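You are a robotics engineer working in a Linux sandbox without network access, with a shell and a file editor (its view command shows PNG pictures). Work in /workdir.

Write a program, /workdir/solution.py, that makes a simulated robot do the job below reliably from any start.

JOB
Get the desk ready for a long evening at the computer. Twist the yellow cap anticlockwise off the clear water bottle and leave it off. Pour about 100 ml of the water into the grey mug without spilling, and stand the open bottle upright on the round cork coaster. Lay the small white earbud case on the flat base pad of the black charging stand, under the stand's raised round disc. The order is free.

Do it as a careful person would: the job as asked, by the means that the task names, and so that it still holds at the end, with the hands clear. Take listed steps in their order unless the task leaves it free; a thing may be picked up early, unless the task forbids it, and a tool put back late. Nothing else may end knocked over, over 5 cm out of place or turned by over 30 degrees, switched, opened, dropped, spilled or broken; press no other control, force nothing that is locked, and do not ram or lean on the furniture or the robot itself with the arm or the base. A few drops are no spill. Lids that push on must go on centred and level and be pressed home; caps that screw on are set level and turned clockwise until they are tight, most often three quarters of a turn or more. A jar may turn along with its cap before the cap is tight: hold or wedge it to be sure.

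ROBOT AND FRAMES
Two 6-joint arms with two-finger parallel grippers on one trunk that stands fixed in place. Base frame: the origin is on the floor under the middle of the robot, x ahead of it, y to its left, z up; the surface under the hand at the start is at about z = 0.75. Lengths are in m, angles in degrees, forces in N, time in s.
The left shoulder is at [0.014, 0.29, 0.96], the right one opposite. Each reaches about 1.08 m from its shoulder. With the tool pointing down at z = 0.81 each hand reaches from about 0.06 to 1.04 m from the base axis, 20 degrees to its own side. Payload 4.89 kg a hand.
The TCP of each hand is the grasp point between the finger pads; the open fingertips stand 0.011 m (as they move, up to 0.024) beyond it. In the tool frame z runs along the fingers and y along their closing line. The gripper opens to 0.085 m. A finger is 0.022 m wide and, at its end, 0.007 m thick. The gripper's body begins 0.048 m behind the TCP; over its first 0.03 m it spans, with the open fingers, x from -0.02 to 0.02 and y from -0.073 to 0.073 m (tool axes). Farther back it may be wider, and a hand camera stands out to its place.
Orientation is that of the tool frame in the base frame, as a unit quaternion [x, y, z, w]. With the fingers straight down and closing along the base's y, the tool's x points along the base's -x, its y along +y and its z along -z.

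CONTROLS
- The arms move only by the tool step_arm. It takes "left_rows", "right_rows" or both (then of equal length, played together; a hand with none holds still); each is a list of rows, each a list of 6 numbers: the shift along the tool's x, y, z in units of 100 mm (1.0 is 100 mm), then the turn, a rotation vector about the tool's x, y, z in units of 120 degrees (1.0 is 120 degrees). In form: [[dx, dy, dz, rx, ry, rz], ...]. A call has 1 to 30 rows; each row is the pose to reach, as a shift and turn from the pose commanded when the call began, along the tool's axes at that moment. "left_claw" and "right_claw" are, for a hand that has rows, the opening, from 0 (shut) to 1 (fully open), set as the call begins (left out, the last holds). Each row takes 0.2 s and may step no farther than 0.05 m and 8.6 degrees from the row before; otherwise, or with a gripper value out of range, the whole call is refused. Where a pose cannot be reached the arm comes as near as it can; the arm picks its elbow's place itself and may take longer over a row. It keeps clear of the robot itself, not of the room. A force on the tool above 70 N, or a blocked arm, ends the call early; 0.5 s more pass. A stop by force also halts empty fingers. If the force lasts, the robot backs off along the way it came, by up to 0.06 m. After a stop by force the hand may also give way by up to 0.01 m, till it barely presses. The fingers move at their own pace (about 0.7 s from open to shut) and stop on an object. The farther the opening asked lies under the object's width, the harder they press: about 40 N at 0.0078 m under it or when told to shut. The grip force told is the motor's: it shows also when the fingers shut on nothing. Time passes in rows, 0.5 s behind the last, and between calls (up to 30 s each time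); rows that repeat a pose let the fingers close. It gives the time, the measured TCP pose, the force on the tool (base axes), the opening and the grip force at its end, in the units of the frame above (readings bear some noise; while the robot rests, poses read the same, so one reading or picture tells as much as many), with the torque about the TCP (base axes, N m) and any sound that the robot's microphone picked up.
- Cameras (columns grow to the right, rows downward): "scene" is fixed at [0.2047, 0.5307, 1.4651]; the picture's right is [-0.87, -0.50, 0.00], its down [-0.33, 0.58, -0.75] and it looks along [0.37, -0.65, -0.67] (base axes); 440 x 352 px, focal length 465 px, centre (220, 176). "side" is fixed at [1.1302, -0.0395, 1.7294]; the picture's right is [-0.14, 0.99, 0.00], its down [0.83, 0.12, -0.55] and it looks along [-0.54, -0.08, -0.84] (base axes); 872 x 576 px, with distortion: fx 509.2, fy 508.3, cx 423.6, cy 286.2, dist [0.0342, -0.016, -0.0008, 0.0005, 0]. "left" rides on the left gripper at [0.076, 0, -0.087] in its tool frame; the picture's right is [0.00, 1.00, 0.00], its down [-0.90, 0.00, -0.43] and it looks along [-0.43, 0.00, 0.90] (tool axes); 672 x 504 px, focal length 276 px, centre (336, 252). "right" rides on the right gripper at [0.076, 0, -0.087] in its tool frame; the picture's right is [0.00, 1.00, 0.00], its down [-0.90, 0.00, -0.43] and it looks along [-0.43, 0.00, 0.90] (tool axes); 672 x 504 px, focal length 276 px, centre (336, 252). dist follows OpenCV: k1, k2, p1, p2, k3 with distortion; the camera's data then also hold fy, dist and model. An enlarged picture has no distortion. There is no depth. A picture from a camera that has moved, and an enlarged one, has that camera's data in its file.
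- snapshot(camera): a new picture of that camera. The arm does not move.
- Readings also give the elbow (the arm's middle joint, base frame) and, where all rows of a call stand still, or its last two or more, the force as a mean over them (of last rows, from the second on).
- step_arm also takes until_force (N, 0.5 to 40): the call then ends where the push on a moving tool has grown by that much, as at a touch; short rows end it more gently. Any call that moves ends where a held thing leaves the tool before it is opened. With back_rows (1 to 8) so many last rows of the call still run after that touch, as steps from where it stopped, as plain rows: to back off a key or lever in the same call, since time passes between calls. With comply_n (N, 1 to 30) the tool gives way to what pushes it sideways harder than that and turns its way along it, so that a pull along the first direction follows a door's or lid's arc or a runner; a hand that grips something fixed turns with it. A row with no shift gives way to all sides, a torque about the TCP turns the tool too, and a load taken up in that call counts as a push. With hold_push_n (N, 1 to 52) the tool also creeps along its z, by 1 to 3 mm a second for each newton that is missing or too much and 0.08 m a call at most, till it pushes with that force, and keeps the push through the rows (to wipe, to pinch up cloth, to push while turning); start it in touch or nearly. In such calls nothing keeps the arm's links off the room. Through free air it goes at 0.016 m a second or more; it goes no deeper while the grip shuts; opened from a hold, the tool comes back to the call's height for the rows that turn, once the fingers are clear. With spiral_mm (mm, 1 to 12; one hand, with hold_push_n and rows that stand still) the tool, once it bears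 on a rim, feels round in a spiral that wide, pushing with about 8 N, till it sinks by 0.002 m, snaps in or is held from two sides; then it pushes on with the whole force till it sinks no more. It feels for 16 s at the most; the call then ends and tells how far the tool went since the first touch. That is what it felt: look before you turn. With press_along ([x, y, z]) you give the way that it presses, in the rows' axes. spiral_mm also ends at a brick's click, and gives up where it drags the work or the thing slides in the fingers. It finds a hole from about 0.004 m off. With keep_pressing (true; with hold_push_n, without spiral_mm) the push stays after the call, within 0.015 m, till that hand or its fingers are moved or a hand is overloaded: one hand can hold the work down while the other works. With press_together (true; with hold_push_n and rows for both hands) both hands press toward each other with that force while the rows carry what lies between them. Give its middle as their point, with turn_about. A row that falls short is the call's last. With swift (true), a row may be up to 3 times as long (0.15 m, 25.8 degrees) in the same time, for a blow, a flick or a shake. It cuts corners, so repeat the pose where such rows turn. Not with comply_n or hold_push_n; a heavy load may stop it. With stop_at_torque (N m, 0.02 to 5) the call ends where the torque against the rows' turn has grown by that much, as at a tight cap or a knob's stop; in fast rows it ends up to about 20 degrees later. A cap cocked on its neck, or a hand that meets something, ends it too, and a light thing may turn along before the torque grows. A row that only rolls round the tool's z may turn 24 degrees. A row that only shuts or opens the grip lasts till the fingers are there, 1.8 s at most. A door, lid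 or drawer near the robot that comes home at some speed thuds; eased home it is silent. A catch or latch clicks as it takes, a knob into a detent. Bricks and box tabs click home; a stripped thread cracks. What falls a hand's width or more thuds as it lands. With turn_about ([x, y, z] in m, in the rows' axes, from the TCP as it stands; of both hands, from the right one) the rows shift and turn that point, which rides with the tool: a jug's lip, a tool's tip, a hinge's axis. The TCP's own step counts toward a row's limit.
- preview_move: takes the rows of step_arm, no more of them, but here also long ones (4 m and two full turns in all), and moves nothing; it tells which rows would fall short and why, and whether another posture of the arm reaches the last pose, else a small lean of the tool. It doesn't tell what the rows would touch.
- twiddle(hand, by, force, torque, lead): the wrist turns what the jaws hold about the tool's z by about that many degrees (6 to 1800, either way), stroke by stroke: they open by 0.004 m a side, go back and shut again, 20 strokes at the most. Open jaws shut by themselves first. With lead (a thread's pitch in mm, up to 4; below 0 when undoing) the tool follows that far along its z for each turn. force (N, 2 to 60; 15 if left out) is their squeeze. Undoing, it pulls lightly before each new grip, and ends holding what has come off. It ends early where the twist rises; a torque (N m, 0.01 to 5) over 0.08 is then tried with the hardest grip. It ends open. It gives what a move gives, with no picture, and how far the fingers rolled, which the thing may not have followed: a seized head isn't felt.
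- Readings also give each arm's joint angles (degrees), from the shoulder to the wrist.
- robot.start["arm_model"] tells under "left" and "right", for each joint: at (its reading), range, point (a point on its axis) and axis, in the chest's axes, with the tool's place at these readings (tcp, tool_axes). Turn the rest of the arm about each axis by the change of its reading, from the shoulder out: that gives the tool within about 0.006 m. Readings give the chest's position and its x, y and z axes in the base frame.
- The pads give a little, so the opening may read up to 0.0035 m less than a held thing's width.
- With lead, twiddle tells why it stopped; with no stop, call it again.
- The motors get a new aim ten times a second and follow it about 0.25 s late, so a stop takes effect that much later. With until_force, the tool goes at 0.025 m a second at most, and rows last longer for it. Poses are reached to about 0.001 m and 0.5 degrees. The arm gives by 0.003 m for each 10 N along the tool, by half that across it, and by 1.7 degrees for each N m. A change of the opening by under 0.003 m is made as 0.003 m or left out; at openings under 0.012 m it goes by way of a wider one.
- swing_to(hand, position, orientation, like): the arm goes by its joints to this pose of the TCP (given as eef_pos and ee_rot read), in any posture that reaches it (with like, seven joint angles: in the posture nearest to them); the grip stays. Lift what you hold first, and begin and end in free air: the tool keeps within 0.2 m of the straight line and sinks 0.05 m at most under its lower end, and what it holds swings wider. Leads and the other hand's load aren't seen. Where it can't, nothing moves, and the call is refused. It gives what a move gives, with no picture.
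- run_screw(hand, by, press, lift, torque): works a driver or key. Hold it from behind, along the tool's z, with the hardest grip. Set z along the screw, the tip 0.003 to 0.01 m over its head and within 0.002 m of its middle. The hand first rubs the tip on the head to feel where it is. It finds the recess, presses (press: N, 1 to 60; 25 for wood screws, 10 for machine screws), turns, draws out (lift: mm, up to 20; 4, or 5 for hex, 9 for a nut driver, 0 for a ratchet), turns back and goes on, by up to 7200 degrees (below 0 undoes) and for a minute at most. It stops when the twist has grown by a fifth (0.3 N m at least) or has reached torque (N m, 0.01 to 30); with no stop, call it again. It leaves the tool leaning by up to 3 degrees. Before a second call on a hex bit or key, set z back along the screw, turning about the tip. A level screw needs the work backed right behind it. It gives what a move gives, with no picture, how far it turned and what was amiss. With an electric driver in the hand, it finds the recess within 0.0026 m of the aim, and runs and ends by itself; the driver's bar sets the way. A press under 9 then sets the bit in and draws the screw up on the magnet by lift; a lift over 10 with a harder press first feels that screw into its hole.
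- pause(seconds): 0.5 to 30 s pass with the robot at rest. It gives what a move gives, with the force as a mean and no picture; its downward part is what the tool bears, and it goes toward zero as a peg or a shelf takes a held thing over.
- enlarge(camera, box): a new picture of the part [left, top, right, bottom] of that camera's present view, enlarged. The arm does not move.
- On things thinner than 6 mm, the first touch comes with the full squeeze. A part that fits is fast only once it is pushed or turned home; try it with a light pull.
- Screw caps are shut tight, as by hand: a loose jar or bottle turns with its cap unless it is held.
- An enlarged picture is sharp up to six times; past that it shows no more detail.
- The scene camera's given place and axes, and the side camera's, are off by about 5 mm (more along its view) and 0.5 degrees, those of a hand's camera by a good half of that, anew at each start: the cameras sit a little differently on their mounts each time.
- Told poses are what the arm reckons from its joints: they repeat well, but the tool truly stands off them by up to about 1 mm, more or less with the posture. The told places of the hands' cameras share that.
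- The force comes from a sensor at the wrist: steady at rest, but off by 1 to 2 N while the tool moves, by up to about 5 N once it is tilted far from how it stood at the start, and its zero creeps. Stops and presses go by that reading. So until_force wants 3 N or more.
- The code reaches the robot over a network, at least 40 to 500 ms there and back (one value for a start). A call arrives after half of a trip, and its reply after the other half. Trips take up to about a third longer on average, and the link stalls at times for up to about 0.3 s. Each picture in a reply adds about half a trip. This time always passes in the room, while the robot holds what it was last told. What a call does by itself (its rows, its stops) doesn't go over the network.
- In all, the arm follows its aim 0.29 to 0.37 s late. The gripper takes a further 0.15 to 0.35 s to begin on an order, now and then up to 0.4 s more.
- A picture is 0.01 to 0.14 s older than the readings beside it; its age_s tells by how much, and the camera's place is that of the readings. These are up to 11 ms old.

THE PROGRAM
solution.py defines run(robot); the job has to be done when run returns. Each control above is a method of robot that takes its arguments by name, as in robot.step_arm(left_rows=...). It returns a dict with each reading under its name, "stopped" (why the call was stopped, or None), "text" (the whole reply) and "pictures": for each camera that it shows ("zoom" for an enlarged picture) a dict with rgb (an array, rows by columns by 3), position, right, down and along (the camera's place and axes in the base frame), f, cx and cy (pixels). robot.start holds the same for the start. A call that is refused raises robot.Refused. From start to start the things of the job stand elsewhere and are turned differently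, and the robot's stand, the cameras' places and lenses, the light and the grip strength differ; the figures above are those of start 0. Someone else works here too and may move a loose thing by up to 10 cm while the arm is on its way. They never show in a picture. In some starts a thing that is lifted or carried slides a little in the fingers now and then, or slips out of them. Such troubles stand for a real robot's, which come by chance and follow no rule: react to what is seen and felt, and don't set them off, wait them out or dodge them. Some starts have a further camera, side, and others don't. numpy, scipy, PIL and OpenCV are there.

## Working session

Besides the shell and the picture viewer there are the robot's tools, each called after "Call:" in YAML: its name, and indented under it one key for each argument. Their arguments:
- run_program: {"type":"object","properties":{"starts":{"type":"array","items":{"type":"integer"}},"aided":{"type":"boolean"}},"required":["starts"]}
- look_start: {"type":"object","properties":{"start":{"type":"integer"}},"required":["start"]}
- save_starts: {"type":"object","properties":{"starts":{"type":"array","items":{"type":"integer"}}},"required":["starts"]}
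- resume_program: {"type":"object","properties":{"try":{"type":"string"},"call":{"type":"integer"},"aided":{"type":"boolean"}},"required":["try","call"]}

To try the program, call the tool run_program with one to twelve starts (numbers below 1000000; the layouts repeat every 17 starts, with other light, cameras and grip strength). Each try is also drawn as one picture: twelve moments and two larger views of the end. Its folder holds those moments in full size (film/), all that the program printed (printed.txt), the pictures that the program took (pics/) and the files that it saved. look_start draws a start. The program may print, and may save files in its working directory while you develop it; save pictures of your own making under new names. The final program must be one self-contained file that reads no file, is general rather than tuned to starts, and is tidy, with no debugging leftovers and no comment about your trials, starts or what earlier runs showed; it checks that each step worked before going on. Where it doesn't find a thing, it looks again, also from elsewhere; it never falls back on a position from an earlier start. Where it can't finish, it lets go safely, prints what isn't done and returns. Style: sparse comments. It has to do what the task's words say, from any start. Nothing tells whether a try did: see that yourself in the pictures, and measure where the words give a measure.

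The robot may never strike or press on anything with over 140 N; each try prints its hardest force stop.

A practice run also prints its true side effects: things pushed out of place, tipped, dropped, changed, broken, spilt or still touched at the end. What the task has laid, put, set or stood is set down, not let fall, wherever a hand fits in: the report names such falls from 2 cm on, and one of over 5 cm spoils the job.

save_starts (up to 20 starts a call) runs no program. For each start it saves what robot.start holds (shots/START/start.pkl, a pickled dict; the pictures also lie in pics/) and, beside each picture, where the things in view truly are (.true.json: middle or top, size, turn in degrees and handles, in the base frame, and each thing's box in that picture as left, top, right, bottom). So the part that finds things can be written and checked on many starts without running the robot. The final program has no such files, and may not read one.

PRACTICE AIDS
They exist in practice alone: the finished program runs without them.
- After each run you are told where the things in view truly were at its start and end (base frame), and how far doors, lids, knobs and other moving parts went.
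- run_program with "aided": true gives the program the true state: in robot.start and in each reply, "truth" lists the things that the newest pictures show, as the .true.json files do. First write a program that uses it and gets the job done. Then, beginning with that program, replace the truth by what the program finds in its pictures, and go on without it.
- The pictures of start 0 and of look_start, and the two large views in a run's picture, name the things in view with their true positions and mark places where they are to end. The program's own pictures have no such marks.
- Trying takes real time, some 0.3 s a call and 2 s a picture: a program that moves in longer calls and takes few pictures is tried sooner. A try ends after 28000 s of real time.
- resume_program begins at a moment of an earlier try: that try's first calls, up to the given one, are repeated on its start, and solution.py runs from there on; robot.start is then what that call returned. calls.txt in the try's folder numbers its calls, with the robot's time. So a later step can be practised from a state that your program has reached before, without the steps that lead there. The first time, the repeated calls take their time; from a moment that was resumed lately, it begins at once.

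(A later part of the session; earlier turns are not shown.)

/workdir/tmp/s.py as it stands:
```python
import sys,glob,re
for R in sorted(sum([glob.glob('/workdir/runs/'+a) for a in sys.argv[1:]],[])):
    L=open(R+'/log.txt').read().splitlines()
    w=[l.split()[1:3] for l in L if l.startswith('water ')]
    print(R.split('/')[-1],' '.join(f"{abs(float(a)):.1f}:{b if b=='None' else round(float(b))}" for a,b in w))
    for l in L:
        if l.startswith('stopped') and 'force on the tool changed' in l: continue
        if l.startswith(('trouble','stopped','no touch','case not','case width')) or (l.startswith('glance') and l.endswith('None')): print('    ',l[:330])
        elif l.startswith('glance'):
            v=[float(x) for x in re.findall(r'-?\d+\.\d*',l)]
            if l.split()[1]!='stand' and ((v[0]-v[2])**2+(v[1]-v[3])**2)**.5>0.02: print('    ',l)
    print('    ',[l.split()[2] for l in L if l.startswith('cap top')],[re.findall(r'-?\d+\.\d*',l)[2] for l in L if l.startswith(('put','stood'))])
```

Call:
run_program:
  starts: [68,69,70,71,72,73,74,75,76,77]

```text
start 68: the program ran to its end; ended at 353 s after 154 calls; force stops 0; side effects: none; picture: runs/017_start68/film.png
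truly, at the start (base frame, m): water bottle middle [0.492, -0.046, 0.856], turned -132.0 degrees; mug middle [0.587, -0.364, 0.797], turned 90.0 degrees; coaster top [0.504, 0.116, 0.756], turned 124.0 degrees; earbud case middle [0.627, -0.252, 0.758], turned -160.0 degrees; charging stand base pad top [0.947, -0.074, 0.767], turned -79.0 degrees; lid middle [0.492, -0.046, 0.96], turned -132.0 degrees; paint brush middle [0.717, -0.515, 0.758], turned -99.0 degrees; second control key middle [0.798, -0.459, 0.776], slid to -0.0 (shut 0.0, open 0.004); menu key middle [0.799, -0.436, 0.776], slid to -0.0 (shut 0.0, open 0.004); function key middle [0.8, -0.412, 0.776], slid to -0.0 (shut 0.0, open 0.004); red usb stick middle [0.715, -0.376, 0.754], turned 45.0 degrees; second shift key middle [0.817, -0.446, 0.776], slid to -0.0 (shut 0.0, open 0.004); second alt key middle [0.801, -0.388, 0.776], slid to -0.0 (shut 0.0, open 0.004); primary mouse button middle [0.879, -0.547, 0.821], slid to -0.0 (shut 0.0, open 0.001); slash key middle [0.819, -0.41, 0.776], slid to -0.0 (shut 0.0, open 0.004); full-stop key middle [0.82, -0.391, 0.776], slid to -0.0 (shut 0.0, open 0.004)
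truly, at the end (base frame, m): water bottle middle [0.505, 0.117, 0.862], turned -122.0 degrees; mug middle [0.587, -0.364, 0.797], turned 90.0 degrees; coaster top [0.504, 0.116, 0.756], turned 124.0 degrees; earbud case middle [0.949, -0.075, 0.775], turned -79.0 degrees; charging stand base pad top [0.947, -0.074, 0.767], turned -79.0 degrees
truly, parts that move: second control key slides from 0 (shut) to 4 (open) mm: -0 at the start, -0 to -0 on the way, -0 at the end; menu key slides from 0 (shut) to 4 (open) mm: -0 at the start, -0 to -0 on the way, -0 at the end; function key slides from 0 (shut) to 4 (open) mm: -0 at the start, -0 to -0 on the way, -0 at the end; second shift key slides from 0 (shut) to 4 (open) mm: -0 at the start, -0 to -0 on the way, -0 at the end; second alt key slides from 0 (shut) to 4 (open) mm: -0 at the start, -0 to -0 on the way, -0 at the end; primary mouse button slides from 0 (shut) to 1 (open) mm: -0 at the start, -0 to -0 on the way, -0 at the end; slash key slides from 0 (shut) to 4 (open) mm: -0 at the start, -0 to -0 on the way, -0 at the end; full-stop key slides from 0 (shut) to 4 (open) mm: -0 at the start, -0 to -0 on the way, -0 at the end
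The mug holds about 104 ml.

start 69: the program ran to its end; ended at 325 s after 161 calls; force stops 0; side effects: none; picture: runs/017_start69/film.png
truly, at the start (base frame, m): water bottle middle [0.634, -0.092, 0.856], turned -153.0 degrees; mug middle [0.612, -0.293, 0.797], turned 54.0 degrees; coaster top [0.611, 0.133, 0.756], turned -152.0 degrees; earbud case middle [0.608, -0.451, 0.758], turned 18.0 degrees; charging stand base pad top [0.997, -0.074, 0.767], turned -79.0 degrees; lid middle [0.634, -0.092, 0.96], turned -153.0 degrees; earbud case lid middle [0.608, -0.451, 0.771], turned to -0.0 degrees (shut 0.0, open 105.0); paint brush middle [0.767, -0.515, 0.758], turned -99.0 degrees; red usb stick middle [0.765, -0.376, 0.754], turned 45.0 degrees; second control key middle [0.848, -0.459, 0.776], slid to -0.0 (shut 0.0, open 0.004); menu key middle [0.849, -0.436, 0.776], slid to -0.0 (shut 0.0, open 0.004); function key middle [0.85, -0.412, 0.776], slid to -0.0 (shut 0.0, open 0.004); second shift key middle [0.867, -0.446, 0.776], slid to -0.0 (shut 0.0, open 0.004); second alt key middle [0.851, -0.388, 0.776], slid to -0.0 (shut 0.0, open 0.004); slash key middle [0.869, -0.41, 0.776], slid to -0.0 (shut 0.0, open 0.004); coaster middle [0.611, 0.133, 0.753], turned -152.0 degrees
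truly, at the end (base frame, m): water bottle middle [0.614, 0.134, 0.862], turned -137.0 degrees; mug middle [0.612, -0.293, 0.797], turned 54.0 degrees; coaster top [0.611, 0.133, 0.756], turned -152.0 degrees; earbud case middle [1.0, -0.072, 0.775], turned 101.0 degrees; charging stand base pad top [0.997, -0.074, 0.767], turned -79.0 degrees
truly, parts that move: earbud case lid turns from 0 (shut) to 105 (open) degrees: -0 at the start, -0 to 0.3 on the way, 0.3 at the end; second control key slides from 0 (shut) to 4 (open) mm: -0 at the start, -0 to -0 on the way, -0 at the end; menu key slides from 0 (shut) to 4 (open) mm: -0 at the start, -0 to -0 on the way, -0 at the end; function key slides from 0 (shut) to 4 (open) mm: -0 at the start, -0 to -0 on the way, -0 at the end; second shift key slides from 0 (shut) to 4 (open) mm: -0 at the start, -0 to -0 on the way, -0 at the end; second alt key slides from 0 (shut) to 4 (open) mm: -0 at the start, -0 to -0 on the way, -0 at the end; slash key slides from 0 (shut) to 4 (open) mm: -0 at the start, -0 to -0 on the way, -0 at the end; system key slides from 0 (shut) to 4 (open) mm: -0 at the start, -0 to -0 on the way, -0 at the end
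The mug holds about 99 ml.

start 70: the program ran to its end; ended at 349 s after 147 calls; force stops 0; side effects: none; picture: runs/017_start70/film.png
truly, at the start (base frame, m): water bottle middle [0.52, 0.12, 0.856], turned 42.0 degrees; mug middle [0.633, -0.21, 0.797], turned -53.0 degrees; coaster top [0.549, 0.378, 0.756], turned 168.0 degrees; earbud case middle [0.597, -0.05, 0.758], turned -33.0 degrees; charging stand base pad top [0.997, 0.026, 0.767], turned -79.0 degrees; lid middle [0.52, 0.12, 0.96], turned 42.0 degrees; earbud case lid middle [0.597, -0.05, 0.771], turned to -0.0 degrees (shut 0.0, open 105.0); red usb stick middle [0.765, -0.276, 0.754], turned 45.0 degrees; coaster middle [0.549, 0.378, 0.753], turned 168.0 degrees; desk lamp middle [0.696, 0.592, 0.955], turned 85.0 degrees; pen middle [0.733, -0.05, 0.755], turned -88.0 degrees; space bar middle [0.854, -0.217, 0.776], slid to -0.0 (shut 0.0, open 0.004); second alt key middle [0.851, -0.288, 0.776], slid to -0.0 (shut 0.0, open 0.004); alt key middle [0.857, -0.145, 0.776], slid to -0.0 (shut 0.0, open 0.004); function key middle [0.85, -0.312, 0.776], slid to -0.0 (shut 0.0, open 0.004); letter n key middle [0.872, -0.234, 0.776], slid to -0.0 (shut 0.0, open 0.004)
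truly, at the end (base frame, m): water bottle middle [0.552, 0.378, 0.862], turned 77.0 degrees; mug middle [0.633, -0.21, 0.797], turned -53.0 degrees; coaster top [0.549, 0.378, 0.756], turned 168.0 degrees; earbud case middle [1.001, 0.027, 0.775], turned -79.0 degrees; charging stand base pad top [0.997, 0.026, 0.767], turned -79.0 degrees
truly, parts that move: earbud case lid turns from 0 (shut) to 105 (open) degrees: -0 at the start, -0 to -0 on the way, -0 at the end; space bar slides from 0 (shut) to 4 (open) mm: -0 at the start, -0 to -0 on the way, -0 at the end; second alt key slides from 0 (shut) to 4 (open) mm: -0 at the start, -0 to -0 on the way, -0 at the end; alt key slides from 0 (shut) to 4 (open) mm: -0 at the start, -0 to -0 on the way, -0 at the end; function key slides from 0 (shut) to 4 (open) mm: -0 at the start, -0 to -0 on the way, -0 at the end; letter n key slides from 0 (shut) to 4 (open) mm: -0 at the start, -0 to -0 on the way, -0 at the end; letter b key slides from 0 (shut) to 4 (open) mm: -0 at the start, -0 to -0 on the way, -0 at the end; letter m key slides from 0 (shut) to 4 (open) mm: -0 at the start, -0 to -0 on the way, -0 at the end
The mug holds about 101 ml.

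start 71: the program ran to its end; ended at 348 s after 154 calls; force stops 0; side effects: none; picture: runs/017_start71/film.png
truly, at the start (base frame, m): water bottle middle [0.47, 0.054, 0.856], turned 143.0 degrees; mug middle [0.57, -0.126, 0.797], turned -38.0 degrees; coaster top [0.494, 0.166, 0.756], turned 87.0 degrees; earbud case middle [0.795, -0.076, 0.758], turned 112.0 degrees; charging stand base pad top [0.947, -0.024, 0.767], turned -79.0 degrees; lid middle [0.47, 0.054, 0.96], turned 143.0 degrees; pen middle [0.683, -0.1, 0.755], turned -88.0 degrees; long watch strap middle [0.727, -0.1, 0.752], turned to 0.8 degrees (shut -20.0, open 75.0); red usb stick middle [0.715, -0.326, 0.754], turned 45.0 degrees; coaster middle [0.494, 0.166, 0.753], turned 87.0 degrees; smart watch middle [0.725, -0.035, 0.755], turned 2.0 degrees; alt key middle [0.807, -0.195, 0.776], slid to -0.0 (shut 0.0, open 0.004); system key middle [0.808, -0.171, 0.776], slid to -0.0 (shut 0.0, open 0.004); control key middle [0.809, -0.148, 0.776], slid to -0.0 (shut 0.0, open 0.004); space bar middle [0.804, -0.267, 0.776], slid to -0.0 (shut 0.0, open 0.004); earbud case lid middle [0.795, -0.076, 0.771], turned to -0.0 degrees (shut 0.0, open 105.0)
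truly, at the end (base frame, m): water bottle middle [0.494, 0.166, 0.862], turned 146.0 degrees; mug middle [0.57, -0.126, 0.797], turned -38.0 degrees; coaster top [0.494, 0.166, 0.756], turned 87.0 degrees; earbud case middle [0.959, -0.031, 0.775], turned 118.0 degrees; charging stand base pad top [0.948, -0.024, 0.767], turned -78.0 degrees
truly, parts that move: long watch strap turns from -20 (shut) to 75 (open) degrees: 0.8 at the start, 0.8 to 0.8 on the way, 0.8 at the end; alt key slides from 0 (shut) to 4 (open) mm: -0 at the start, -0 to -0 on the way, -0 at the end; system key slides from 0 (shut) to 4 (open) mm: -0 at the start, -0 to -0 on the way, -0 at the end; control key slides from 0 (shut) to 4 (open) mm: -0 at the start, -0 to -0 on the way, -0 at the end; space bar slides from 0 (shut) to 4 (open) mm: -0 at the start, -0 to -0 on the way, -0 at the end; earbud case lid turns from 0 (shut) to 105 (open) degrees: -0 at the start, -0 to 0.1 on the way, 0.1 at the end; letter x key slides from 0 (shut) to 4 (open) mm: -0 at the start, -0 to -0 on the way, -0 at the end; monitor turns from -4 (shut) to 20 (open) degrees: -0 at the start, -0 to -0 on the way, -0 at the end
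The mug holds about 96 ml.

start 72: the program ran to its end; ended at 299 s after 155 calls; force stops 0; side effects: none; picture: runs/017_start72/film.png
truly, at the start (base frame, m): water bottle middle [0.573, -0.065, 0.856], turned 118.0 degrees; mug middle [0.514, -0.392, 0.797], turned -71.0 degrees; coaster top [0.543, 0.189, 0.756], turned -83.0 degrees; earbud case middle [0.683, -0.288, 0.758], turned -176.0 degrees; charging stand base pad top [0.947, -0.074, 0.767], turned -79.0 degrees; lid middle [0.573, -0.065, 0.96], turned 118.0 degrees; coaster middle [0.543, 0.189, 0.753], turned -83.0 degrees; earbud case lid middle [0.683, -0.288, 0.771], turned to -0.0 degrees (shut 0.0, open 105.0); red usb stick middle [0.715, -0.376, 0.754], turned 45.0 degrees
truly, at the end (base frame, m): water bottle middle [0.545, 0.19, 0.862], turned 149.0 degrees; mug middle [0.514, -0.392, 0.797], turned -71.0 degrees; coaster top [0.543, 0.189, 0.756], turned -83.0 degrees; earbud case middle [0.951, -0.074, 0.775], turned -79.0 degrees; charging stand base pad top [0.947, -0.074, 0.767], turned -79.0 degrees
truly, parts that move: earbud case lid turns from 0 (shut) to 105 (open) degrees: -0 at the start, -0 to -0 on the way, -0 at the end; system key slides from 0 (shut) to 4 (open) mm: -0 at the start, -0 to -0 on the way, -0 at the end; alt key slides from 0 (shut) to 4 (open) mm: -0 at the start, -0 to -0 on the way, -0 at the end; control key slides from 0 (shut) to 4 (open) mm: -0 at the start, -0 to -0 on the way, -0 at the end; shift key slides from 0 (shut) to 4 (open) mm: -0 at the start, -0 to -0 on the way, -0 at the end; letter z key slides from 0 (shut) to 4 (open) mm: -0 at the start, -0 to -0 on the way, -0 at the end; letter x key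 slides from 0 (shut) to 4 (open) mm: -0 at the start, -0 to -0 on the way, -0 at the end; letter c key slides from 0 (shut) to 4 (open) mm: -0 at the start, -0 to -0 on the way, -0 at the end
The mug holds about 105 ml.

start 73: the program ran to its end; ended at 340 s after 149 calls; force stops 0; side effects: none; picture: runs/017_start73/film.png
truly, at the start (base frame, m): water bottle middle [0.617, -0.069, 0.856], turned -75.0 degrees; mug middle [0.469, -0.073, 0.797], turned 91.0 degrees; coaster top [0.521, 0.285, 0.756], turned 75.0 degrees; earbud case middle [0.802, -0.079, 0.758], turned 150.0 degrees; charging stand base pad top [0.947, -0.074, 0.767], turned -79.0 degrees; lid middle [0.617, -0.069, 0.96], turned -75.0 degrees; coaster middle [0.521, 0.285, 0.753], turned 75.0 degrees; desk lamp middle [0.646, 0.492, 0.955], turned 85.0 degrees; blue phone middle [0.722, 0.105, 0.754], turned 11.0 degrees; yellow pencil middle [0.742, 0.398, 0.828], turned -86.0 degrees; blue pencil middle [0.729, 0.399, 0.819], turned -86.0 degrees; pen pot middle [0.728, 0.385, 0.799], turned -90.0 degrees
truly, at the end (base frame, m): water bottle middle [0.524, 0.286, 0.862], turned -2.0 degrees; mug middle [0.469, -0.073, 0.797], turned 91.0 degrees; coaster top [0.521, 0.285, 0.756], turned 75.0 degrees; earbud case middle [0.95, -0.072, 0.775], turned 101.0 degrees; charging stand base pad top [0.947, -0.074, 0.767], turned -79.0 degrees; computer plug middle [0.823, 0.559, 1.36], turned -11.0 degrees; air conditioner plug middle [0.916, 0.542, 1.36], turned -11.0 degrees
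truly, parts that move: system key slides from 0 (shut) to 4 (open) mm: -0 at the start, -0 to -0 on the way, -0 at the end; alt key slides from 0 (shut) to 4 (open) mm: -0 at the start, -0 to -0 on the way, -0 at the end; control key slides from 0 (shut) to 4 (open) mm: -0 at the start, -0 to -0 on the way, -0 at the end; shift key slides from 0 (shut) to 4 (open) mm: -0 at the start, -0 to -0 on the way, -0 at the end; letter z key slides from 0 (shut) to 4 (open) mm: -0 at the start, -0 to -0 on the way, -0 at the end; letter x key slides from 0 (shut) to 4 (open) mm: -0 at the start, -0 to -0 on the way, -0 at the end; letter c key slides from 0 (shut) to 4 (open) mm: -0 at the start, -0 to -0 on the way, -0 at the end; phone charging disc turns from 0 (shut) to 73 (open) degrees: -0 at the start, -0 to -0 on the way, -0 at the end
The mug holds about 96 ml.

start 74: the program ran to its end; ended at 293 s after 147 calls; force stops 0; side effects: none; picture: runs/017_start74/film.png
truly, at the start (base frame, m): water bottle middle [0.589, 0.065, 0.856], turned 127.0 degrees; mug middle [0.525, -0.376, 0.797], turned -83.0 degrees; coaster top [0.587, 0.314, 0.756], turned -167.0 degrees; earbud case middle [0.625, -0.135, 0.758], turned 46.0 degrees; charging stand base pad top [0.997, -0.024, 0.767], turned -79.0 degrees; lid middle [0.589, 0.065, 0.96], turned 127.0 degrees; coaster middle [0.587, 0.314, 0.753], turned -167.0 degrees; yellow pencil middle [0.792, 0.448, 0.828], turned -86.0 degrees; blue pencil middle [0.779, 0.448, 0.819], turned -86.0 degrees; blue phone middle [0.772, 0.155, 0.754], turned 11.0 degrees; earbud case lid middle [0.625, -0.135, 0.771], turned to -0.0 degrees (shut 0.0, open 105.0); pen pot middle [0.778, 0.435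, 0.799], turned -90.0 degrees; desk lamp middle [0.696, 0.542, 0.955], turned 85.0 degrees; red usb stick middle [0.765, -0.326, 0.754], turned 45.0 degrees; pen middle [0.733, -0.1, 0.755], turned -88.0 degrees; buckle watch strap middle [0.773, 0.018, 0.752], turned to 0.9 degrees (shut -20.0, open 75.0)
truly, at the end (base frame, m): water bottle middle [0.589, 0.313, 0.862], turned 150.0 degrees; mug middle [0.525, -0.376, 0.797], turned -83.0 degrees; coaster top [0.587, 0.314, 0.756], turned -167.0 degrees; earbud case middle [1.0, -0.025, 0.775], turned -79.0 degrees; charging stand base pad top [0.997, -0.024, 0.767], turned -79.0 degrees
truly, parts that move: earbud case lid turns from 0 (shut) to 105 (open) degrees: -0 at the start, -0 to -0 on the way, -0 at the end; buckle watch strap turns from -20 (shut) to 75 (open) degrees: 0.9 at the start, 0.9 to 0.9 on the way, 0.9 at the end; space bar slides from 0 (shut) to 4 (open) mm: -0 at the start, -0 to -0 on the way, -0 at the end; alt key slides from 0 (shut) to 4 (open) mm: -0 at the start, -0 to -0 on the way, -0 at the end; long watch strap turns from -20 (shut) to 75 (open) degrees: 0.8 at the start, 0.8 to 0.8 on the way, 0.8 at the end; system key slides from 0 (shut) to 4 (open) mm: -0 at the start, -0 to -0 on the way, -0 at the end; letter c key slides from 0 (shut) to 4 (open) mm: -0 at the start, -0 to -0 on the way, -0 at the end; letter x key slides from 0 (shut) to 4 (open) mm: -0 at the start, -0 to -0 on the way, -0 at the end
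The mug holds about 105 ml.

start 75: the program ran to its end; ended at 301 s after 139 calls; force stops 0; side effects: none; picture: runs/017_start75/film.png
truly, at the start (base frame, m): water bottle middle [0.487, 0.171, 0.856], turned 1.0 degrees; mug middle [0.509, 0.033, 0.797], turned 116.0 degrees; coaster top [0.593, 0.262, 0.756], turned -87.0 degrees; earbud case middle [0.525, -0.1, 0.758], turned -11.0 degrees; charging stand base pad top [0.947, -0.024, 0.767], turned -79.0 degrees; lid middle [0.487, 0.171, 0.96], turned 1.0 degrees; yellow pencil middle [0.742, 0.448, 0.828], turned -86.0 degrees; desk lamp middle [0.646, 0.542, 0.955], turned 85.0 degrees; blue pencil middle [0.729, 0.449, 0.819], turned -86.0 degrees; pen pot middle [0.728, 0.435, 0.799], turned -90.0 degrees; coaster middle [0.593, 0.262, 0.753], turned -87.0 degrees; desk lamp plug middle [0.735, 0.626, 0.9], turned -11.0 degrees; earbud case lid middle [0.525, -0.1, 0.771], turned to -0.0 degrees (shut 0.0, open 105.0); blue phone middle [0.722, 0.155, 0.754], turned 11.0 degrees
truly, at the end (base frame, m): water bottle middle [0.594, 0.261, 0.862], turned -20.0 degrees; mug middle [0.509, 0.033, 0.797], turned 116.0 degrees; coaster top [0.593, 0.262, 0.756], turned -87.0 degrees; earbud case middle [0.95, -0.025, 0.775], turned -79.0 degrees; charging stand base pad top [0.947, -0.024, 0.767], turned -79.0 degrees
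truly, parts that move: earbud case lid turns from 0 (shut) to 105 (open) degrees: -0 at the start, -0 to -0 on the way, -0 at the end; alt key slides from 0 (shut) to 4 (open) mm: -0 at the start, -0 to -0 on the way, -0 at the end; space bar slides from 0 (shut) to 4 (open) mm: -0 at the start, -0 to -0 on the way, -0 at the end; monitor turns from -4 (shut) to 20 (open) degrees: -0 at the start, -0 to -0 on the way, -0 at the end; system key slides from 0 (shut) to 4 (open) mm: -0 at the start, -0 to -0 on the way, -0 at the end; letter c key slides from 0 (shut) to 4 (open) mm: -0 at the start, -0 to -0 on the way, -0 at the end; letter x key slides from 0 (shut) to 4 (open) mm: -0 at the start, -0 to -0 on the way, -0 at the end; letter v key slides from 0 (shut) to 4 (open) mm: -0 at the start, -0 to -0 on the way, -0 at the end
The mug holds about 99 ml.

start 76: the program ran to its end; ended at 284 s after 138 calls; force stops 0; side effects: none; picture: runs/017_start76/film.png
truly, at the start (base frame, m): water bottle middle [0.522, -0.025, 0.856], turned 143.0 degrees; mug middle [0.547, -0.197, 0.797], turned -173.0 degrees; coaster top [0.554, 0.263, 0.756], turned 167.0 degrees; earbud case middle [0.67, -0.385, 0.758], turned 3.0 degrees; charging stand base pad top [0.997, -0.024, 0.767], turned -79.0 degrees; lid middle [0.522, -0.025, 0.96], turned 143.0 degrees; coaster middle [0.554, 0.263, 0.753], turned 167.0 degrees; earbud case lid middle [0.67, -0.385, 0.771], turned to -0.0 degrees (shut 0.0, open 105.0); blue phone middle [0.772, 0.155, 0.754], turned 11.0 degrees; red usb stick middle [0.765, -0.326, 0.754], turned 45.0 degrees; buckle watch strap middle [0.773, 0.018, 0.752], turned to 0.9 degrees (shut -20.0, open 75.0)
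truly, at the end (base frame, m): water bottle middle [0.556, 0.261, 0.862], turned 155.0 degrees; mug middle [0.547, -0.197, 0.797], turned -173.0 degrees; coaster top [0.554, 0.263, 0.756], turned 167.0 degrees; earbud case middle [0.997, -0.025, 0.775], turned 101.0 degrees; charging stand base pad top [0.997, -0.024, 0.767], turned -79.0 degrees; computer plug middle [0.873, 0.609, 1.36], turned -11.0 degrees
truly, parts that move: earbud case lid turns from 0 (shut) to 105 (open) degrees: -0 at the start, -0 to -0 on the way, -0 at the end; buckle watch strap turns from -20 (shut) to 75 (open) degrees: 0.9 at the start, 0.9 to 0.9 on the way, 0.9 at the end; alt key slides from 0 (shut) to 4 (open) mm: -0 at the start, -0 to -0 on the way, -0 at the end; space bar slides from 0 (shut) to 4 (open) mm: -0 at the start, -0 to -0 on the way, -0 at the end; system key slides from 0 (shut) to 4 (open) mm: -0 at the start, -0 to -0 on the way, -0 at the end; letter c key slides from 0 (shut) to 4 (open) mm: -0 at the start, -0 to -0 on the way, -0 at the end; letter x key slides from 0 (shut) to 4 (open) mm: -0 at the start, -0 to -0 on the way, -0 at the end; letter v key slides from 0 (shut) to 4 (open) mm: -0 at the start, -0 to -0 on the way, -0 at the end
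The mug holds about 97 ml.

start 77: the program ran to its end; ended at 506 s after 250 calls; force stops 0; side effects: none; picture: runs/017_start77/film.png
truly, at the start (base frame, m): water bottle middle [0.584, -0.065, 0.856], turned 50.0 degrees; mug middle [0.533, -0.165, 0.797], turned -177.0 degrees; coaster top [0.508, 0.133, 0.756], turned 52.0 degrees; earbud case middle [0.535, -0.285, 0.758], turned 151.0 degrees; charging stand base pad top [0.947, -0.074, 0.767], turned -79.0 degrees; lid middle [0.584, -0.065, 0.96], turned 50.0 degrees; earbud case lid middle [0.535, -0.285, 0.771], turned to -0.0 degrees (shut 0.0, open 105.0); pen middle [0.683, -0.15, 0.755], turned -88.0 degrees; coaster middle [0.508, 0.133, 0.753], turned 52.0 degrees; red usb stick middle [0.715, -0.376, 0.754], turned 45.0 degrees; long watch strap middle [0.727, -0.15, 0.752], turned to 0.8 degrees (shut -20.0, open 75.0); smart watch middle [0.725, -0.085, 0.755], turned 2.0 degrees
truly, at the end (base frame, m): water bottle middle [0.511, 0.134, 0.862], turned 90.0 degrees; mug middle [0.533, -0.165, 0.797], turned -177.0 degrees; coaster top [0.508, 0.133, 0.756], turned 52.0 degrees; earbud case middle [0.542, -0.339, 0.758], turned 99.0 degrees; charging stand base pad top [0.947, -0.074, 0.767], turned -79.0 degrees; earbud case lid middle [0.542, -0.34, 0.771], turned to 0.2 degrees (shut 0.0, open 105.0)
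truly, parts that move: earbud case lid turns from 0 (shut) to 105 (open) degrees: -0 at the start, -0 to 0.2 on the way, 0.2 at the end; long watch strap turns from -20 (shut) to 75 (open) degrees: 0.8 at the start, 0.8 to 0.8 on the way, 0.8 at the end; system key slides from 0 (shut) to 4 (open) mm: -0 at the start, -0 to -0 on the way, -0 at the end; alt key slides from 0 (shut) to 4 (open) mm: -0 at the start, -0 to -0 on the way, -0 at the end; control key slides from 0 (shut) to 4 (open) mm: -0 at the start, -0 to -0 on the way, -0 at the end; shift key slides from 0 (shut) to 4 (open) mm: -0 at the start, -0 to -0 on the way, -0 at the end; letter z key slides from 0 (shut) to 4 (open) mm: -0 at the start, -0 to -0 on the way, -0 at the end; letter x key slides from 0 (shut) to 4 (open) mm: -0 at the start, -0 to -0 on the way, -0 at the end
Not done: laying the earbud case on the stand; there is no room in front of the stand
The mug holds about 97 ml.
```

```bash
cd /workdir/tmp; python3 s.py '017_*'; grep -v -e '^glance' -e '^water' -e '^label' ../runs/017_start77/log.txt | cut -c1-250 | tail -60
```

```text
017_start68 0.2:0 45.0:0 70.2:0 75.0:0 78.0:0 80.2:0 82.0:40 83.6:76 84.5:92 84.7:104 0.3:104
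     stopped: it has come off its thread and is still held [27.3, 12.6, 0.0, 99.2, 111.8, 90.2, -153.4] 0.0316
     glance bottle [0.5037 0.116 ] None
     glance bottle [0.5047 0.1169] None
     glance bottle (np.float64(0.5047444289749249), np.float64(0.11690828511868127)) None
     ['0.8516699', '0.0'] ['0.0002', '0.0006', '0.0006']
017_start69 0.4:3 45.3:4 70.1:2 75.2:2 78.0:2 80.1:25 82.6:68 83.6:86 84.0:99 0.4:99
     stopped: it has come off its thread and is still held [17.9, 24.3, 0.0, 83.1, 107.5, 89.7, -151.5] 0.0312
     glance bottle [0.6145 0.1367] None
     ['0.80567026', '0.0'] ['0.0003', '0.0003', '0.0005', '-0.0004']
017_start70 0.3:4 44.8:0 70.3:3 75.1:1 78.0:2 80.0:0 82.0:0 83.5:33 85.4:68 86.6:96 0.1:101
     stopped: it has come off its thread and is still held [38.5, 30.7, 0.0, 73.3, 103.5, 90.0, -150.8] 0.0314
     ['1.0', '0.0'] ['-0.0008', '-0.0003', '0.0006']
017_start71 0.1:3 44.9:4 70.3:3 75.1:4 78.1:3 80.0:30 82.6:67 83.4:98 0.5:96
     stopped: it has come off its thread and is still held [36.7, 19.4, 0.0, 90.1, 109.8, 89.9, -152.3] 0.0312
     ['1.0', '0.0'] ['0.0003', '0.0007', '0.0069', '0.0003']
017_start72 0.1:1 44.5:0 70.4:0 75.2:0 78.4:0 80.4:0 81.8:0 83.5:0 85.1:22 87.8:72 88.3:92 88.9:106 0.0:105
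     stopped: it has come off its thread and is still held [22.2, 19.5, 0.0, 89.9, 109.0, 89.9, -152.6] 0.0316
     ['0.87609255', '0.0'] ['-0.0001', '0.0008', '0.0003']
017_start73 0.1:5 45.1:5 74.5:6 79.7:22 82.3:62 83.6:98 0.2:96
     stopped: it has come off its thread and is still held [20.4, 23.4, 0.0, 84.5, 108.0, 89.9, -151.7] 0.0312
     glance stand [ 0.9496 -0.0724] None
     ['1.0', '0.0'] ['-0.0026', '0.0001', '0.0003', '-0.0003']
017_start74 0.1:5 45.3:4 74.4:5 79.6:5 82.7:35 85.1:87 85.6:107 0.2:105
     stopped: it has come off its thread and is still held [31.7, 31.7, 0.0, 71.6, 103.0, 90.3, -150.8] 0.0315
     case not there
     glance case [ 0.6244 -0.137 ] None
     ['1.0', '0.0'] ['0.0003', '0.0003', '0.0007']
017_start75 0.2:4 44.8:4 70.8:3 75.1:2 78.2:1 79.9:23 82.8:67 83.8:100 0.3:99
     stopped: it has come off its thread and is still held [43.6, 33.4, 0.0, 68.9, 102.0, 90.3, -150.6] 0.0312
     ['1.0', '0.0'] ['0.0002', '-0.0004', '0.']
017_start76 0.2:4 44.9:4 74.6:4 79.4:4 82.9:28 85.4:75 85.8:83 86.3:97 0.5:97
     stopped: it has come off its thread and is still held [27.5, 16.9, 0.0, 93.6, 110.5, 89.8, -153.2] 0.0312
     ['0.7813461', '0.0'] ['0.0006', '0.0062', '0.0025']
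017_start77 0.2:7 44.9:6 74.8:7 79.7:24 82.3:70 83.4:95 0.1:97
     glance stand [ 0.969 -0.112] None
     stopped: it has come off its thread and is still held [21.8, 20.7, 0.0, 88.5, 109.1, 89.9, -151.9] 0.0312
     trouble there is no room in front of the stand
     trouble there is no room in front of the stand
     trouble there is no room in front of the stand
     trouble there is no room in front of the stand
     glance stand [0.7826 0.4267] None
     trouble there is no room in front of the stand
     trouble there is no room in front of the stand
     ['0.8763403', '0.0'] ['-0.0008', '-0.0005', '0.0001', '0.0003', '0.0002', '0.0003', '0.', '0.0002']
stopped: it has come off its thread and is still held [21.8, 20.7, 0.0, 88.5, 109.1, 89.9, -151.9] 0.0312
stopped right stopped in row 21 (right hand): the force on the tool changed by as much as was asked; the commanded pose now lies on the row's line, as far along as the tool got [  0.6404  -0.4405   0.7752  -1.9749  90.     180.    ] [  0.64    -0.44 
stopped right stopped in row 3 (right hand): the force on the tool changed by as much as was asked; the commanded pose now lies on the row's line, as far along as the tool got [  0.6402  -0.44     0.7752  -1.9749  90.     180.    ] [  0.64    -0.44  
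put cap [ 0.0002 -0.     -0.0008] [0.7 0.3 1.3] 0.0312
cap top 0.0
pour plan (np.float64(-0.1126003235517297), (array([ 0.553, -0.164,  0.   ]), -32, 1, 0.035), array([  0.5211,  -0.215 ,   1.0141,  58.    ,  90.    , 180.    ]))
side 0.032 [  0.5098   0.1334   0.846  -25.       0.       0.    ]
stopped left stopped in row 16 (left hand): the force on the tool changed by as much as was asked; the commanded pose now lies on the row's line, as far along as the tool got [  0.51     0.1341   0.8455 -25.       0.       0.    ] [  0.5098   0.1334 
stopped left stopped in row 3 (left hand): the force on the tool changed by as much as was asked; the commanded pose now lies on the row's line, as far along as the tool got [  0.51     0.1341   0.8455 -25.       0.       0.    ] [  0.5098   0.1334  
stood [ 0.0002  0.0007 -0.0005] [2.6 2.9 2.2]
bottle on coaster [0.513  0.1343 0.    ] [0.5094 0.1322 0.    ]
on pad None [  0.7821   0.4217 -32.6798]
slanted grasp 0.0195 [  0.5358  -0.2882   0.7755  61.4926  50.     180.    ]
case held 0.058
seam 0.016 0.5595703
trouble there is no room in front of the stand
stopped right stopped in row 21 (right hand): the force on the tool changed by as much as was asked; the commanded pose now lies on the row's line, as far along as the tool got [  0.5403  -0.34     0.7757   9.4623  50.     180.    ] [  0.54    -0.34 
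stopped right stopped in row 3 (right hand): the force on the tool changed by as much as was asked; the commanded pose now lies on the row's line, as far along as the tool got [  0.5403  -0.34     0.7756   9.4623  50.     180.    ] [  0.54    -0.34  
put case [ 0.0003 -0.      0.0001] [ 0.1 -0.6  1. ] 0.058
on pad None [  0.7824   0.4215 -32.2967]
slanted grasp 0.02 [  0.54    -0.3405   0.7755   9.2425  50.     180.    ]
case held 0.058
seam 0.0158 0.55674934
trouble there is no room in front of the stand
stopped right stopped in row 20 (right hand): the force on the tool changed by as much as was asked; the commanded pose now lies on the row's line, as far along as the tool got [  0.5404  -0.34     0.7758   9.4623  50.     180.    ] [  0.54    -0.34 
stopped right stopped in row 3 (right hand): the force on the tool changed by as much as was asked; the commanded pose now lies on the row's line, as far along as the tool got [  0.5402  -0.34     0.7758   9.4623  50.     180.    ] [  0.54    -0.34  
put case [ 0.0002 -0.      0.0003] [ 0.  -0.8  1.3] 0.058
on pad None [  0.7875   0.4273 -32.067 ]
slanted grasp 0.02 [  0.5398  -0.3409   0.7755   8.976   50.     180.    ]
case held 0.058
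seam 0.0158 0.5532851
trouble there is no room in front of the stand
stopped right stopped in row 21 (right hand): the force on the tool changed by as much as was asked; the commanded pose now lies on the row's line, as far along as the tool got [  0.5407  -0.3404   0.7756   9.4623  50.     180.    ] [  0.54    -0.34 
stopped right stopped in row 3 (right hand): the force on the tool changed by as much as was asked; the commanded pose now lies on the row's line, as far along as the tool got [  0.5406  -0.3401   0.7757   9.4623  50.     180.    ] [  0.54    -0.34  
put case [ 0.0006 -0.0001  0.0002] [-0.3 -0.5  0.7] 0.058
on pad None [  0.7826   0.4267 -31.6929]
slanted grasp 0.02 [  0.5405  -0.3409   0.7755   9.4987  50.     180.    ]
case held 0.058
seam 0.0158 0.5499692
trouble there is no room in front of the stand
stopped right stopped in row 21 (right hand): the force on the tool changed by as much as was asked; the commanded pose now lies on the row's line, as far along as the tool got [  0.5399  -0.3397   0.7758   9.4623  50.     180.    ] [  0.54    -0.34 
stopped right stopped in row 3 (right hand): the force on the tool changed by as much as was asked; the commanded pose now lies on the row's line, as far along as the tool got [  0.5398  -0.3394   0.7758   9.4623  50.     180.    ] [  0.54    -0.34  
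put case [-0.0002  0.0006  0.0003] [ 0.2 -0.7  1.1] 0.058
on pad None [  0.7882   0.4153 -32.4823]
slanted grasp 0.02 [  0.5403  -0.3401   0.7755   9.4028  50.     180.    ]
case held 0.058
seam 0.0158 0.45411253
trouble there is no room in front of the stand
stopped right stopped in row 20 (right hand): the force on the tool changed by as much as was asked; the commanded pose now lies on the row's line, as far along as the tool got [  0.5399  -0.3398   0.7755   9.4623  50.     180.    ] [  0.54    -0.34 
stopped right stopped in row 3 (right hand): the force on the tool changed by as much as was asked; the commanded pose now lies on the row's line, as far along as the tool got [  0.5399  -0.3398   0.7755   9.4623  50.     180.    ] [  0.54    -0.34  
put case [-0.0001  0.0002  0.    ] [ 0.5 -1.2  1.5] 0.058
on pad None [  0.7825   0.4242 -30.9485]
slanted grasp 0.02 [  0.5394  -0.3405   0.7755   9.8519  50.     180.    ]
case held 0.058
seam 0.0158 0.5502114
trouble there is no room in front of the stand
stopped right stopped in row 20 (right hand): the force on the tool changed by as much as was asked; the commanded pose now lies on the row's line, as far along as the tool got [  0.5405  -0.3403   0.7757   9.4623  50.     180.    ] [  0.54    -0.34 
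stopped right stopped in row 3 (right hand): the force on the tool changed by as much as was asked; the commanded pose now lies on the row's line, as far along as the tool got [  0.5404  -0.3403   0.7757   9.4623  50.     180.    ] [  0.54    -0.34  
put case [ 0.0004 -0.0003  0.0002] [ 0.7 -1.   0.4] 0.058
bottle on coaster [0.5128 0.1344 0.    ] [0.5095 0.1323 0.    ]
```

```bash
cd /workdir/tmp; grep -v -e '^water' -e '^label' ../runs/017_start71/log.txt | cut -c1-250 | tail -32; ls ../runs/017_start71/pics | tail -30
```

```text
glance mug [ 0.5549 -0.1153] [ 0.5547 -0.1155  0.    ] mug
side 0.032 [  0.4927   0.1656   0.846  -20.       0.       0.    ]
glance coaster [0.4927 0.1656] [0.4925 0.1639 0.    ] coaster
stopped left stopped in row 15 (left hand): the force on the tool changed by as much as was asked; the commanded pose now lies on the row's line, as far along as the tool got [  0.4931   0.166    0.8471 -20.       0.       0.    ] [  0.4927   0.1656 
stopped left stopped in row 3 (left hand): the force on the tool changed by as much as was asked; the commanded pose now lies on the row's line, as far along as the tool got [  0.4932   0.1656   0.8467 -20.       0.       0.    ] [  0.4927   0.1656  
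stood [ 0.0005 -0.      0.0007] [-0.2  0.6  5.3]
glance bottle [0.4932 0.1656] [0.4936 0.1668 0.    ] neck
glance coaster [0.4925 0.1639] [0.4916 0.1641 0.    ] coaster
bottle on coaster [0.4936 0.1668 0.    ] [0.4916 0.1641 0.    ]
glance mug [ 0.5549 -0.1153] [ 0.5546 -0.115   0.    ] mug
glance stand [ 0.9467 -0.0242] [ 0.9572 -0.0318 28.1404] puck
on pad None [ 0.9572 -0.0318 28.1404]
glance case [ 0.79  -0.078] [  0.793   -0.0768 -68.1506] case
slanted grasp -0.012 [  0.7903  -0.0779   0.7755  21.8494  50.     180.    ]
upright grasp -0.0029 [  0.793   -0.0768   0.7755 111.8494  90.     180.    ] 0.06
case held 0.0439
stopped right stopped in row 11 (right hand): the force on the tool changed by as much as was asked; the commanded pose now lies on the row's line, as far along as the tool got [  0.6205  -0.2397   0.7824 147.8189  90.     180.    ] [  0.62    -0.24 
stopped right stopped in row 3 (right hand): the force on the tool changed by as much as was asked; the commanded pose now lies on the row's line, as far along as the tool got [  0.6206  -0.2397   0.7824 147.8189  90.     180.    ] [  0.62    -0.24  
put case [0.0006 0.0003 0.0069] [-0.2  0.2  0.5] 0.0439
glance case [ 0.62 -0.24] [  0.6194  -0.2399 -31.9163] case
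slanted grasp 0.0196 [  0.6178  -0.2425   0.7755  58.0837  50.     180.    ]
case held 0.058
seam 0.0158 0.62598705
seam 0.015 0.67647505
stopped right stopped in row 10 (right hand): the force on the tool changed by as much as was asked; the commanded pose now lies on the row's line, as far along as the tool got [  0.9554  -0.0335   0.7928  28.1404  50.     180.    ] [  0.9546  -0.033
stopped right stopped in row 3 (right hand): the force on the tool changed by as much as was asked; the commanded pose now lies on the row's line, as far along as the tool got [  0.9553  -0.0335   0.7928  28.1404  50.     180.    ] [  0.9546  -0.0332
put case [ 0.0007 -0.0003  0.0003] [2.  0.4 1.9] 0.058
glance stand [ 0.9572 -0.0318] [ 0.9483 -0.0242 12.0676] puck
on pad [ 0.9585 -0.0314  0.78  ] [ 0.9483 -0.0242 12.0676]
glance bottle [0.4936 0.1668] [0.4933 0.1668 0.    ] neck
glance coaster [0.4916 0.1641] [0.4916 0.164  0.    ] coaster
bottle on coaster [0.4933 0.1668 0.    ] [0.4916 0.164  0.    ]
118_zoom.json
118_zoom.png
129_zoom.json
129_zoom.png
131_zoom.json
131_zoom.png
134_zoom.json
134_zoom.png
136_zoom.json
136_zoom.png
138_zoom.json
138_zoom.png
141_zoom.json
141_zoom.png
144_zoom.json
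144_zoom.png
156_zoom.json
156_zoom.png
160_zoom.json
160_zoom.png
162_zoom.json
162_zoom.png
167_zoom.json
167_zoom.png
178_zoom.json
178_zoom.png
181_zoom.json
181_zoom.png
183_zoom.json
183_zoom.png
```

View /workdir/runs/017_start77/film.png

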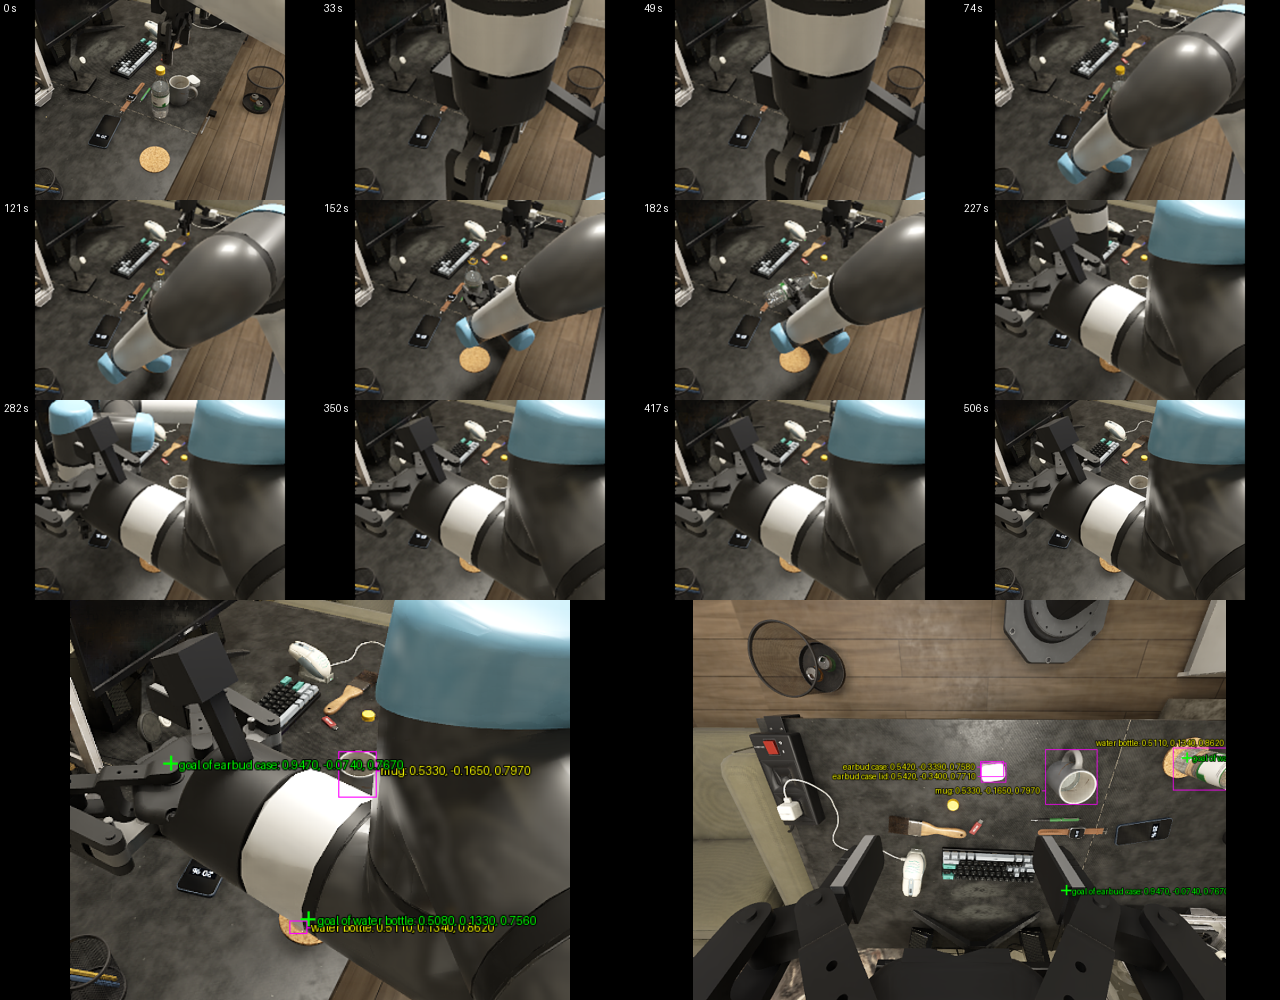

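```bash
cd /workdir/tmp; head -12 ../runs/017_start77/log.txt | cut -c1-400; grep -n stand ../runs/017_start7[13]/log.txt | grep glance; head -30 ../runs/017_start77/calls.txt | cut -c1-150; ls; cat t6.py; cat t2.py | head -40
```

```text
mount [ 0.0019 -0.0003 -0.0001  0.0007 -0.0041 -0.0043] [1.0621 1.0136 0.9215]
survey 0.424 {'bottle': array([ 0.58, -0.07,  0.  ]), 'mug': array([ 0.554, -0.164,  0.   ]), 'coaster': array([0.512, 0.132, 0.   ]), 'case': array([  0.538,  -0.286, -30.   ])}
glance stand [ 0.969 -0.112] None
glance stand [0.774 0.352] [  0.7907   0.42   -30.7352] puck
glance stand [0.7907 0.42  ] [  0.7831   0.425  -30.5526] puck
glance coaster [0.512 0.132] [0.5098 0.1334 0.    ] coaster
glance mug [ 0.554 -0.164] [ 0.5532 -0.1636  0.    ] mug
glance bottle [ 0.58 -0.07] [ 0.5854 -0.0653  0.    ] bottle
side 0.026 [  0.5854  -0.0653   0.84   -65.       0.       0.    ]
glance bottle [ 0.5854 -0.0653] [ 0.583  -0.0667  0.    ] bottle
glance bottle [ 0.5854 -0.0653] [ 0.5829 -0.0667  0.    ] bottle
glance bottle [ 0.5854 -0.0653] [ 0.583  -0.0666  0.    ] bottle
../runs/017_start71/log.txt:3:glance stand [ 0.968 -0.063] [ 0.9467 -0.0242 11.3956] puck
../runs/017_start71/log.txt:64:glance stand [ 0.9467 -0.0242] [ 0.9572 -0.0318 28.1404] puck
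../runs/017_start71/log.txt:81:glance stand [ 0.9572 -0.0318] [ 0.9483 -0.0242 12.0676] puck
../runs/017_start73/log.txt:3:glance stand [ 0.969 -0.11 ] [ 0.9496 -0.0724 11.4942] puck
../runs/017_start73/log.txt:58:glance stand [ 0.9496 -0.0724] None
../runs/017_start73/log.txt:59:glance stand (np.float64(0.9661400310395394), np.float64(-0.1114212068366775)) [ 0.9495 -0.0727 11.6163] puck
../runs/017_start73/log.txt:76:glance stand [ 0.9495 -0.0727] [ 0.9496 -0.0725 11.2327] puck
1 1.4 s step_arm
2 4.4 s step_arm
3 6.5 s step_arm
4 6.8 s snapshot
5 10.4 s step_arm
6 10.7 s snapshot
7 16.1 s step_arm
8 16.4 s snapshot
9 20.5 s step_arm
10 20.7 s snapshot
11 23.4 s step_arm
12 23.7 s snapshot
13 32.6 s step_arm
14 32.9 s enlarge
15 36.2 s step_arm
16 36.5 s enlarge
17 38.2 s step_arm
18 38.5 s enlarge
19 40.8 s step_arm
20 41.1 s enlarge
21 43.8 s step_arm
22 44.0 s enlarge
23 45.9 s step_arm
24 46.2 s enlarge
25 49.5 s step_arm
26 55.5 s step_arm
27 57.4 s swing_to
28 58.6 s step_arm
29 61.5 s step_arm
30 64.4 s step_arm
a.png
b.png
c.png
clutter.pkl
extra.py
f0.txt
f1.txt
fake.py
log.txt
m.py
mont.py
o0
o0.txt
o1
o1.txt
s.py
t1.py
t10.py
t11.py
t12.py
t13.py
t14.py
t15.py
t16.py
t17.py
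t18.py
t19.py
t2.py
t3.py
t4.py
t5.py
t6.py
t7.py
t8.py
t9.py
u.py
why.py
import sys; sys.path.insert(0,'/workdir/tmp')
from t2 import *
import re
def calib(R):
    l=open(R+'/log.txt').read(); m=re.search(r'mount \[(.*?)\] \[(.*?)\]',l)
    return np.array(m[1].split(),float),np.array(m[2].split(),float)
def mugviews(R):
    m,t=calib(R); l=open(R+'/log.txt').read(); near=np.array(re.findall(r'glance mug \[(.*?)\]',l)[-1].split(),float); out=[]
    for f in sorted(glob.glob(R+'/pics/*zoom.png')):
        p=load(f); d=at(near,MUG_H)-p['position']; sl=np.degrees(np.arccos(-d[2]/np.linalg.norm(d)))
        if not 25<sl<40 or np.linalg.norm(d)>0.4 or np.abs(View(dict(p,rgb=p['rgb'][:1,:1])).pixel(at(near,MUG_H))-[336,252]).max()>120: continue
        v=View(p,m,t); g=measure(v,'mug',near,0.06)
        if g is not None: out.append((f,v,g))
    return out
def strip(v,g):
    u=v.pixel(at(g,MUG_H)).astype(int); r=int(0.043*v.f/np.linalg.norm(at(g,MUG_H)-v.eye))
    im=cv2.resize(np.clip(v.rgb,0,255).astype(np.uint8)[max(u[1]-r,0):u[1]+r,u[0]-r:u[0]+r,::-1],(360,360))
    h,b=water_wall(v,g); pr=np.nanmedian(b,axis=1)
    pl=np.full((200,360,3),255,np.uint8)
    for z in np.arange(0,0.07,0.01): x=int((z+0.004)/0.079*360); cv2.line(pl,(x,0),(x,200),(200,200,200))
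    ok=np.isfinite(pr); pts=np.c_[(h[ok]+0.004)/0.079*360,100-(pr[ok]-np.nanmedian(pr))*600].astype(np.int32); cv2.polylines(pl,[pts],False,(255,0,0))
    cv2.putText(pl,str(water_in(v,g))[:5],(5,20),0,0.7,(0,0,255),2)
    return np.vstack([im,pl])
if __name__=='__main__':
    import warnings; warnings.simplefilter('ignore')
    n=int(sys.argv[1]); rows=[]
    for R in sys.argv[2:]:
        M=mugviews('/workdir/runs/'+R); rows+=[strip(v,g) for f,v,g in M[-n:]]
    while len(rows)%5: rows.append(rows[0]*0)
    cv2.imwrite('/workdir/tmp/a.png',np.vstack([np.hstack(rows[i:i+5]) for i in range(0,len(rows),5)]))
import sys; sys.path.insert(0,'/workdir/tmp')
from u import load, mont, glob, json
import time,pickle
exec(open('/workdir/dev/p0_base.py').read()+open('/workdir/dev/p1_vision.py').read())
np.set_printoptions(suppress=True,precision=1,linewidth=200)
def getrun(R):
    import os
    T=json.load(open(R+'/truth.json'))
    pics=[load(f) for f in sorted(glob.glob(R+'/pics/*_right.png'))]
    c=R+'/cal.pkl'
    if not os.path.exists(c): pickle.dump((calibrate(pics),desk_tint(pics)),open(c,'wb'))
    m,tint=pickle.load(open(c,'rb'))
    V=[View(p,m,tint) for p in pics[1:]]
    tr={'bottle':np.r_[T['lid']['centre'][:2],0],'mug':np.r_[(np.array(T['mug']['centre'])-0.019*heading(T['mug']['yaw']))[:2],0],'coaster':np.r_[T['coaster_top']['top'][:2],0],'case':np.r_[T['earbud case']['centre'][:2],T['earbud case']['yaw']]}
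    pad=np.array(T['charging stand base pad_top']['top']); tr['puck']=np.r_[(pad+spin(11)@PUCK)[:2],0]; tr['stand']=np.r_[pad[:2],11]
    return V,tr,T
if __name__=='__main__':
  for R in sorted(glob.glob('/workdir/runs/009_*')):
    V,tr,T=getrun(R); out=[]
    for n in ('bottle','mug','coaster','case','puck'):
        c=candidates(V,n)
        k=[i for i,p in enumerate(c) if apart(p,tr[n])<0.015]
        out.append(f"{n} #{k[0] if k else None}/{len(c)} {apart(c[k[0]],tr[n])*1000 if k else -1:.0f}mm s={c[k[0]][3] if k else 0:.1f} rival={max([p[3] for i,p in enumerate(c) if i not in k]+[0]):.1f}")
    print(R[-2:],' | '.join(out))
```

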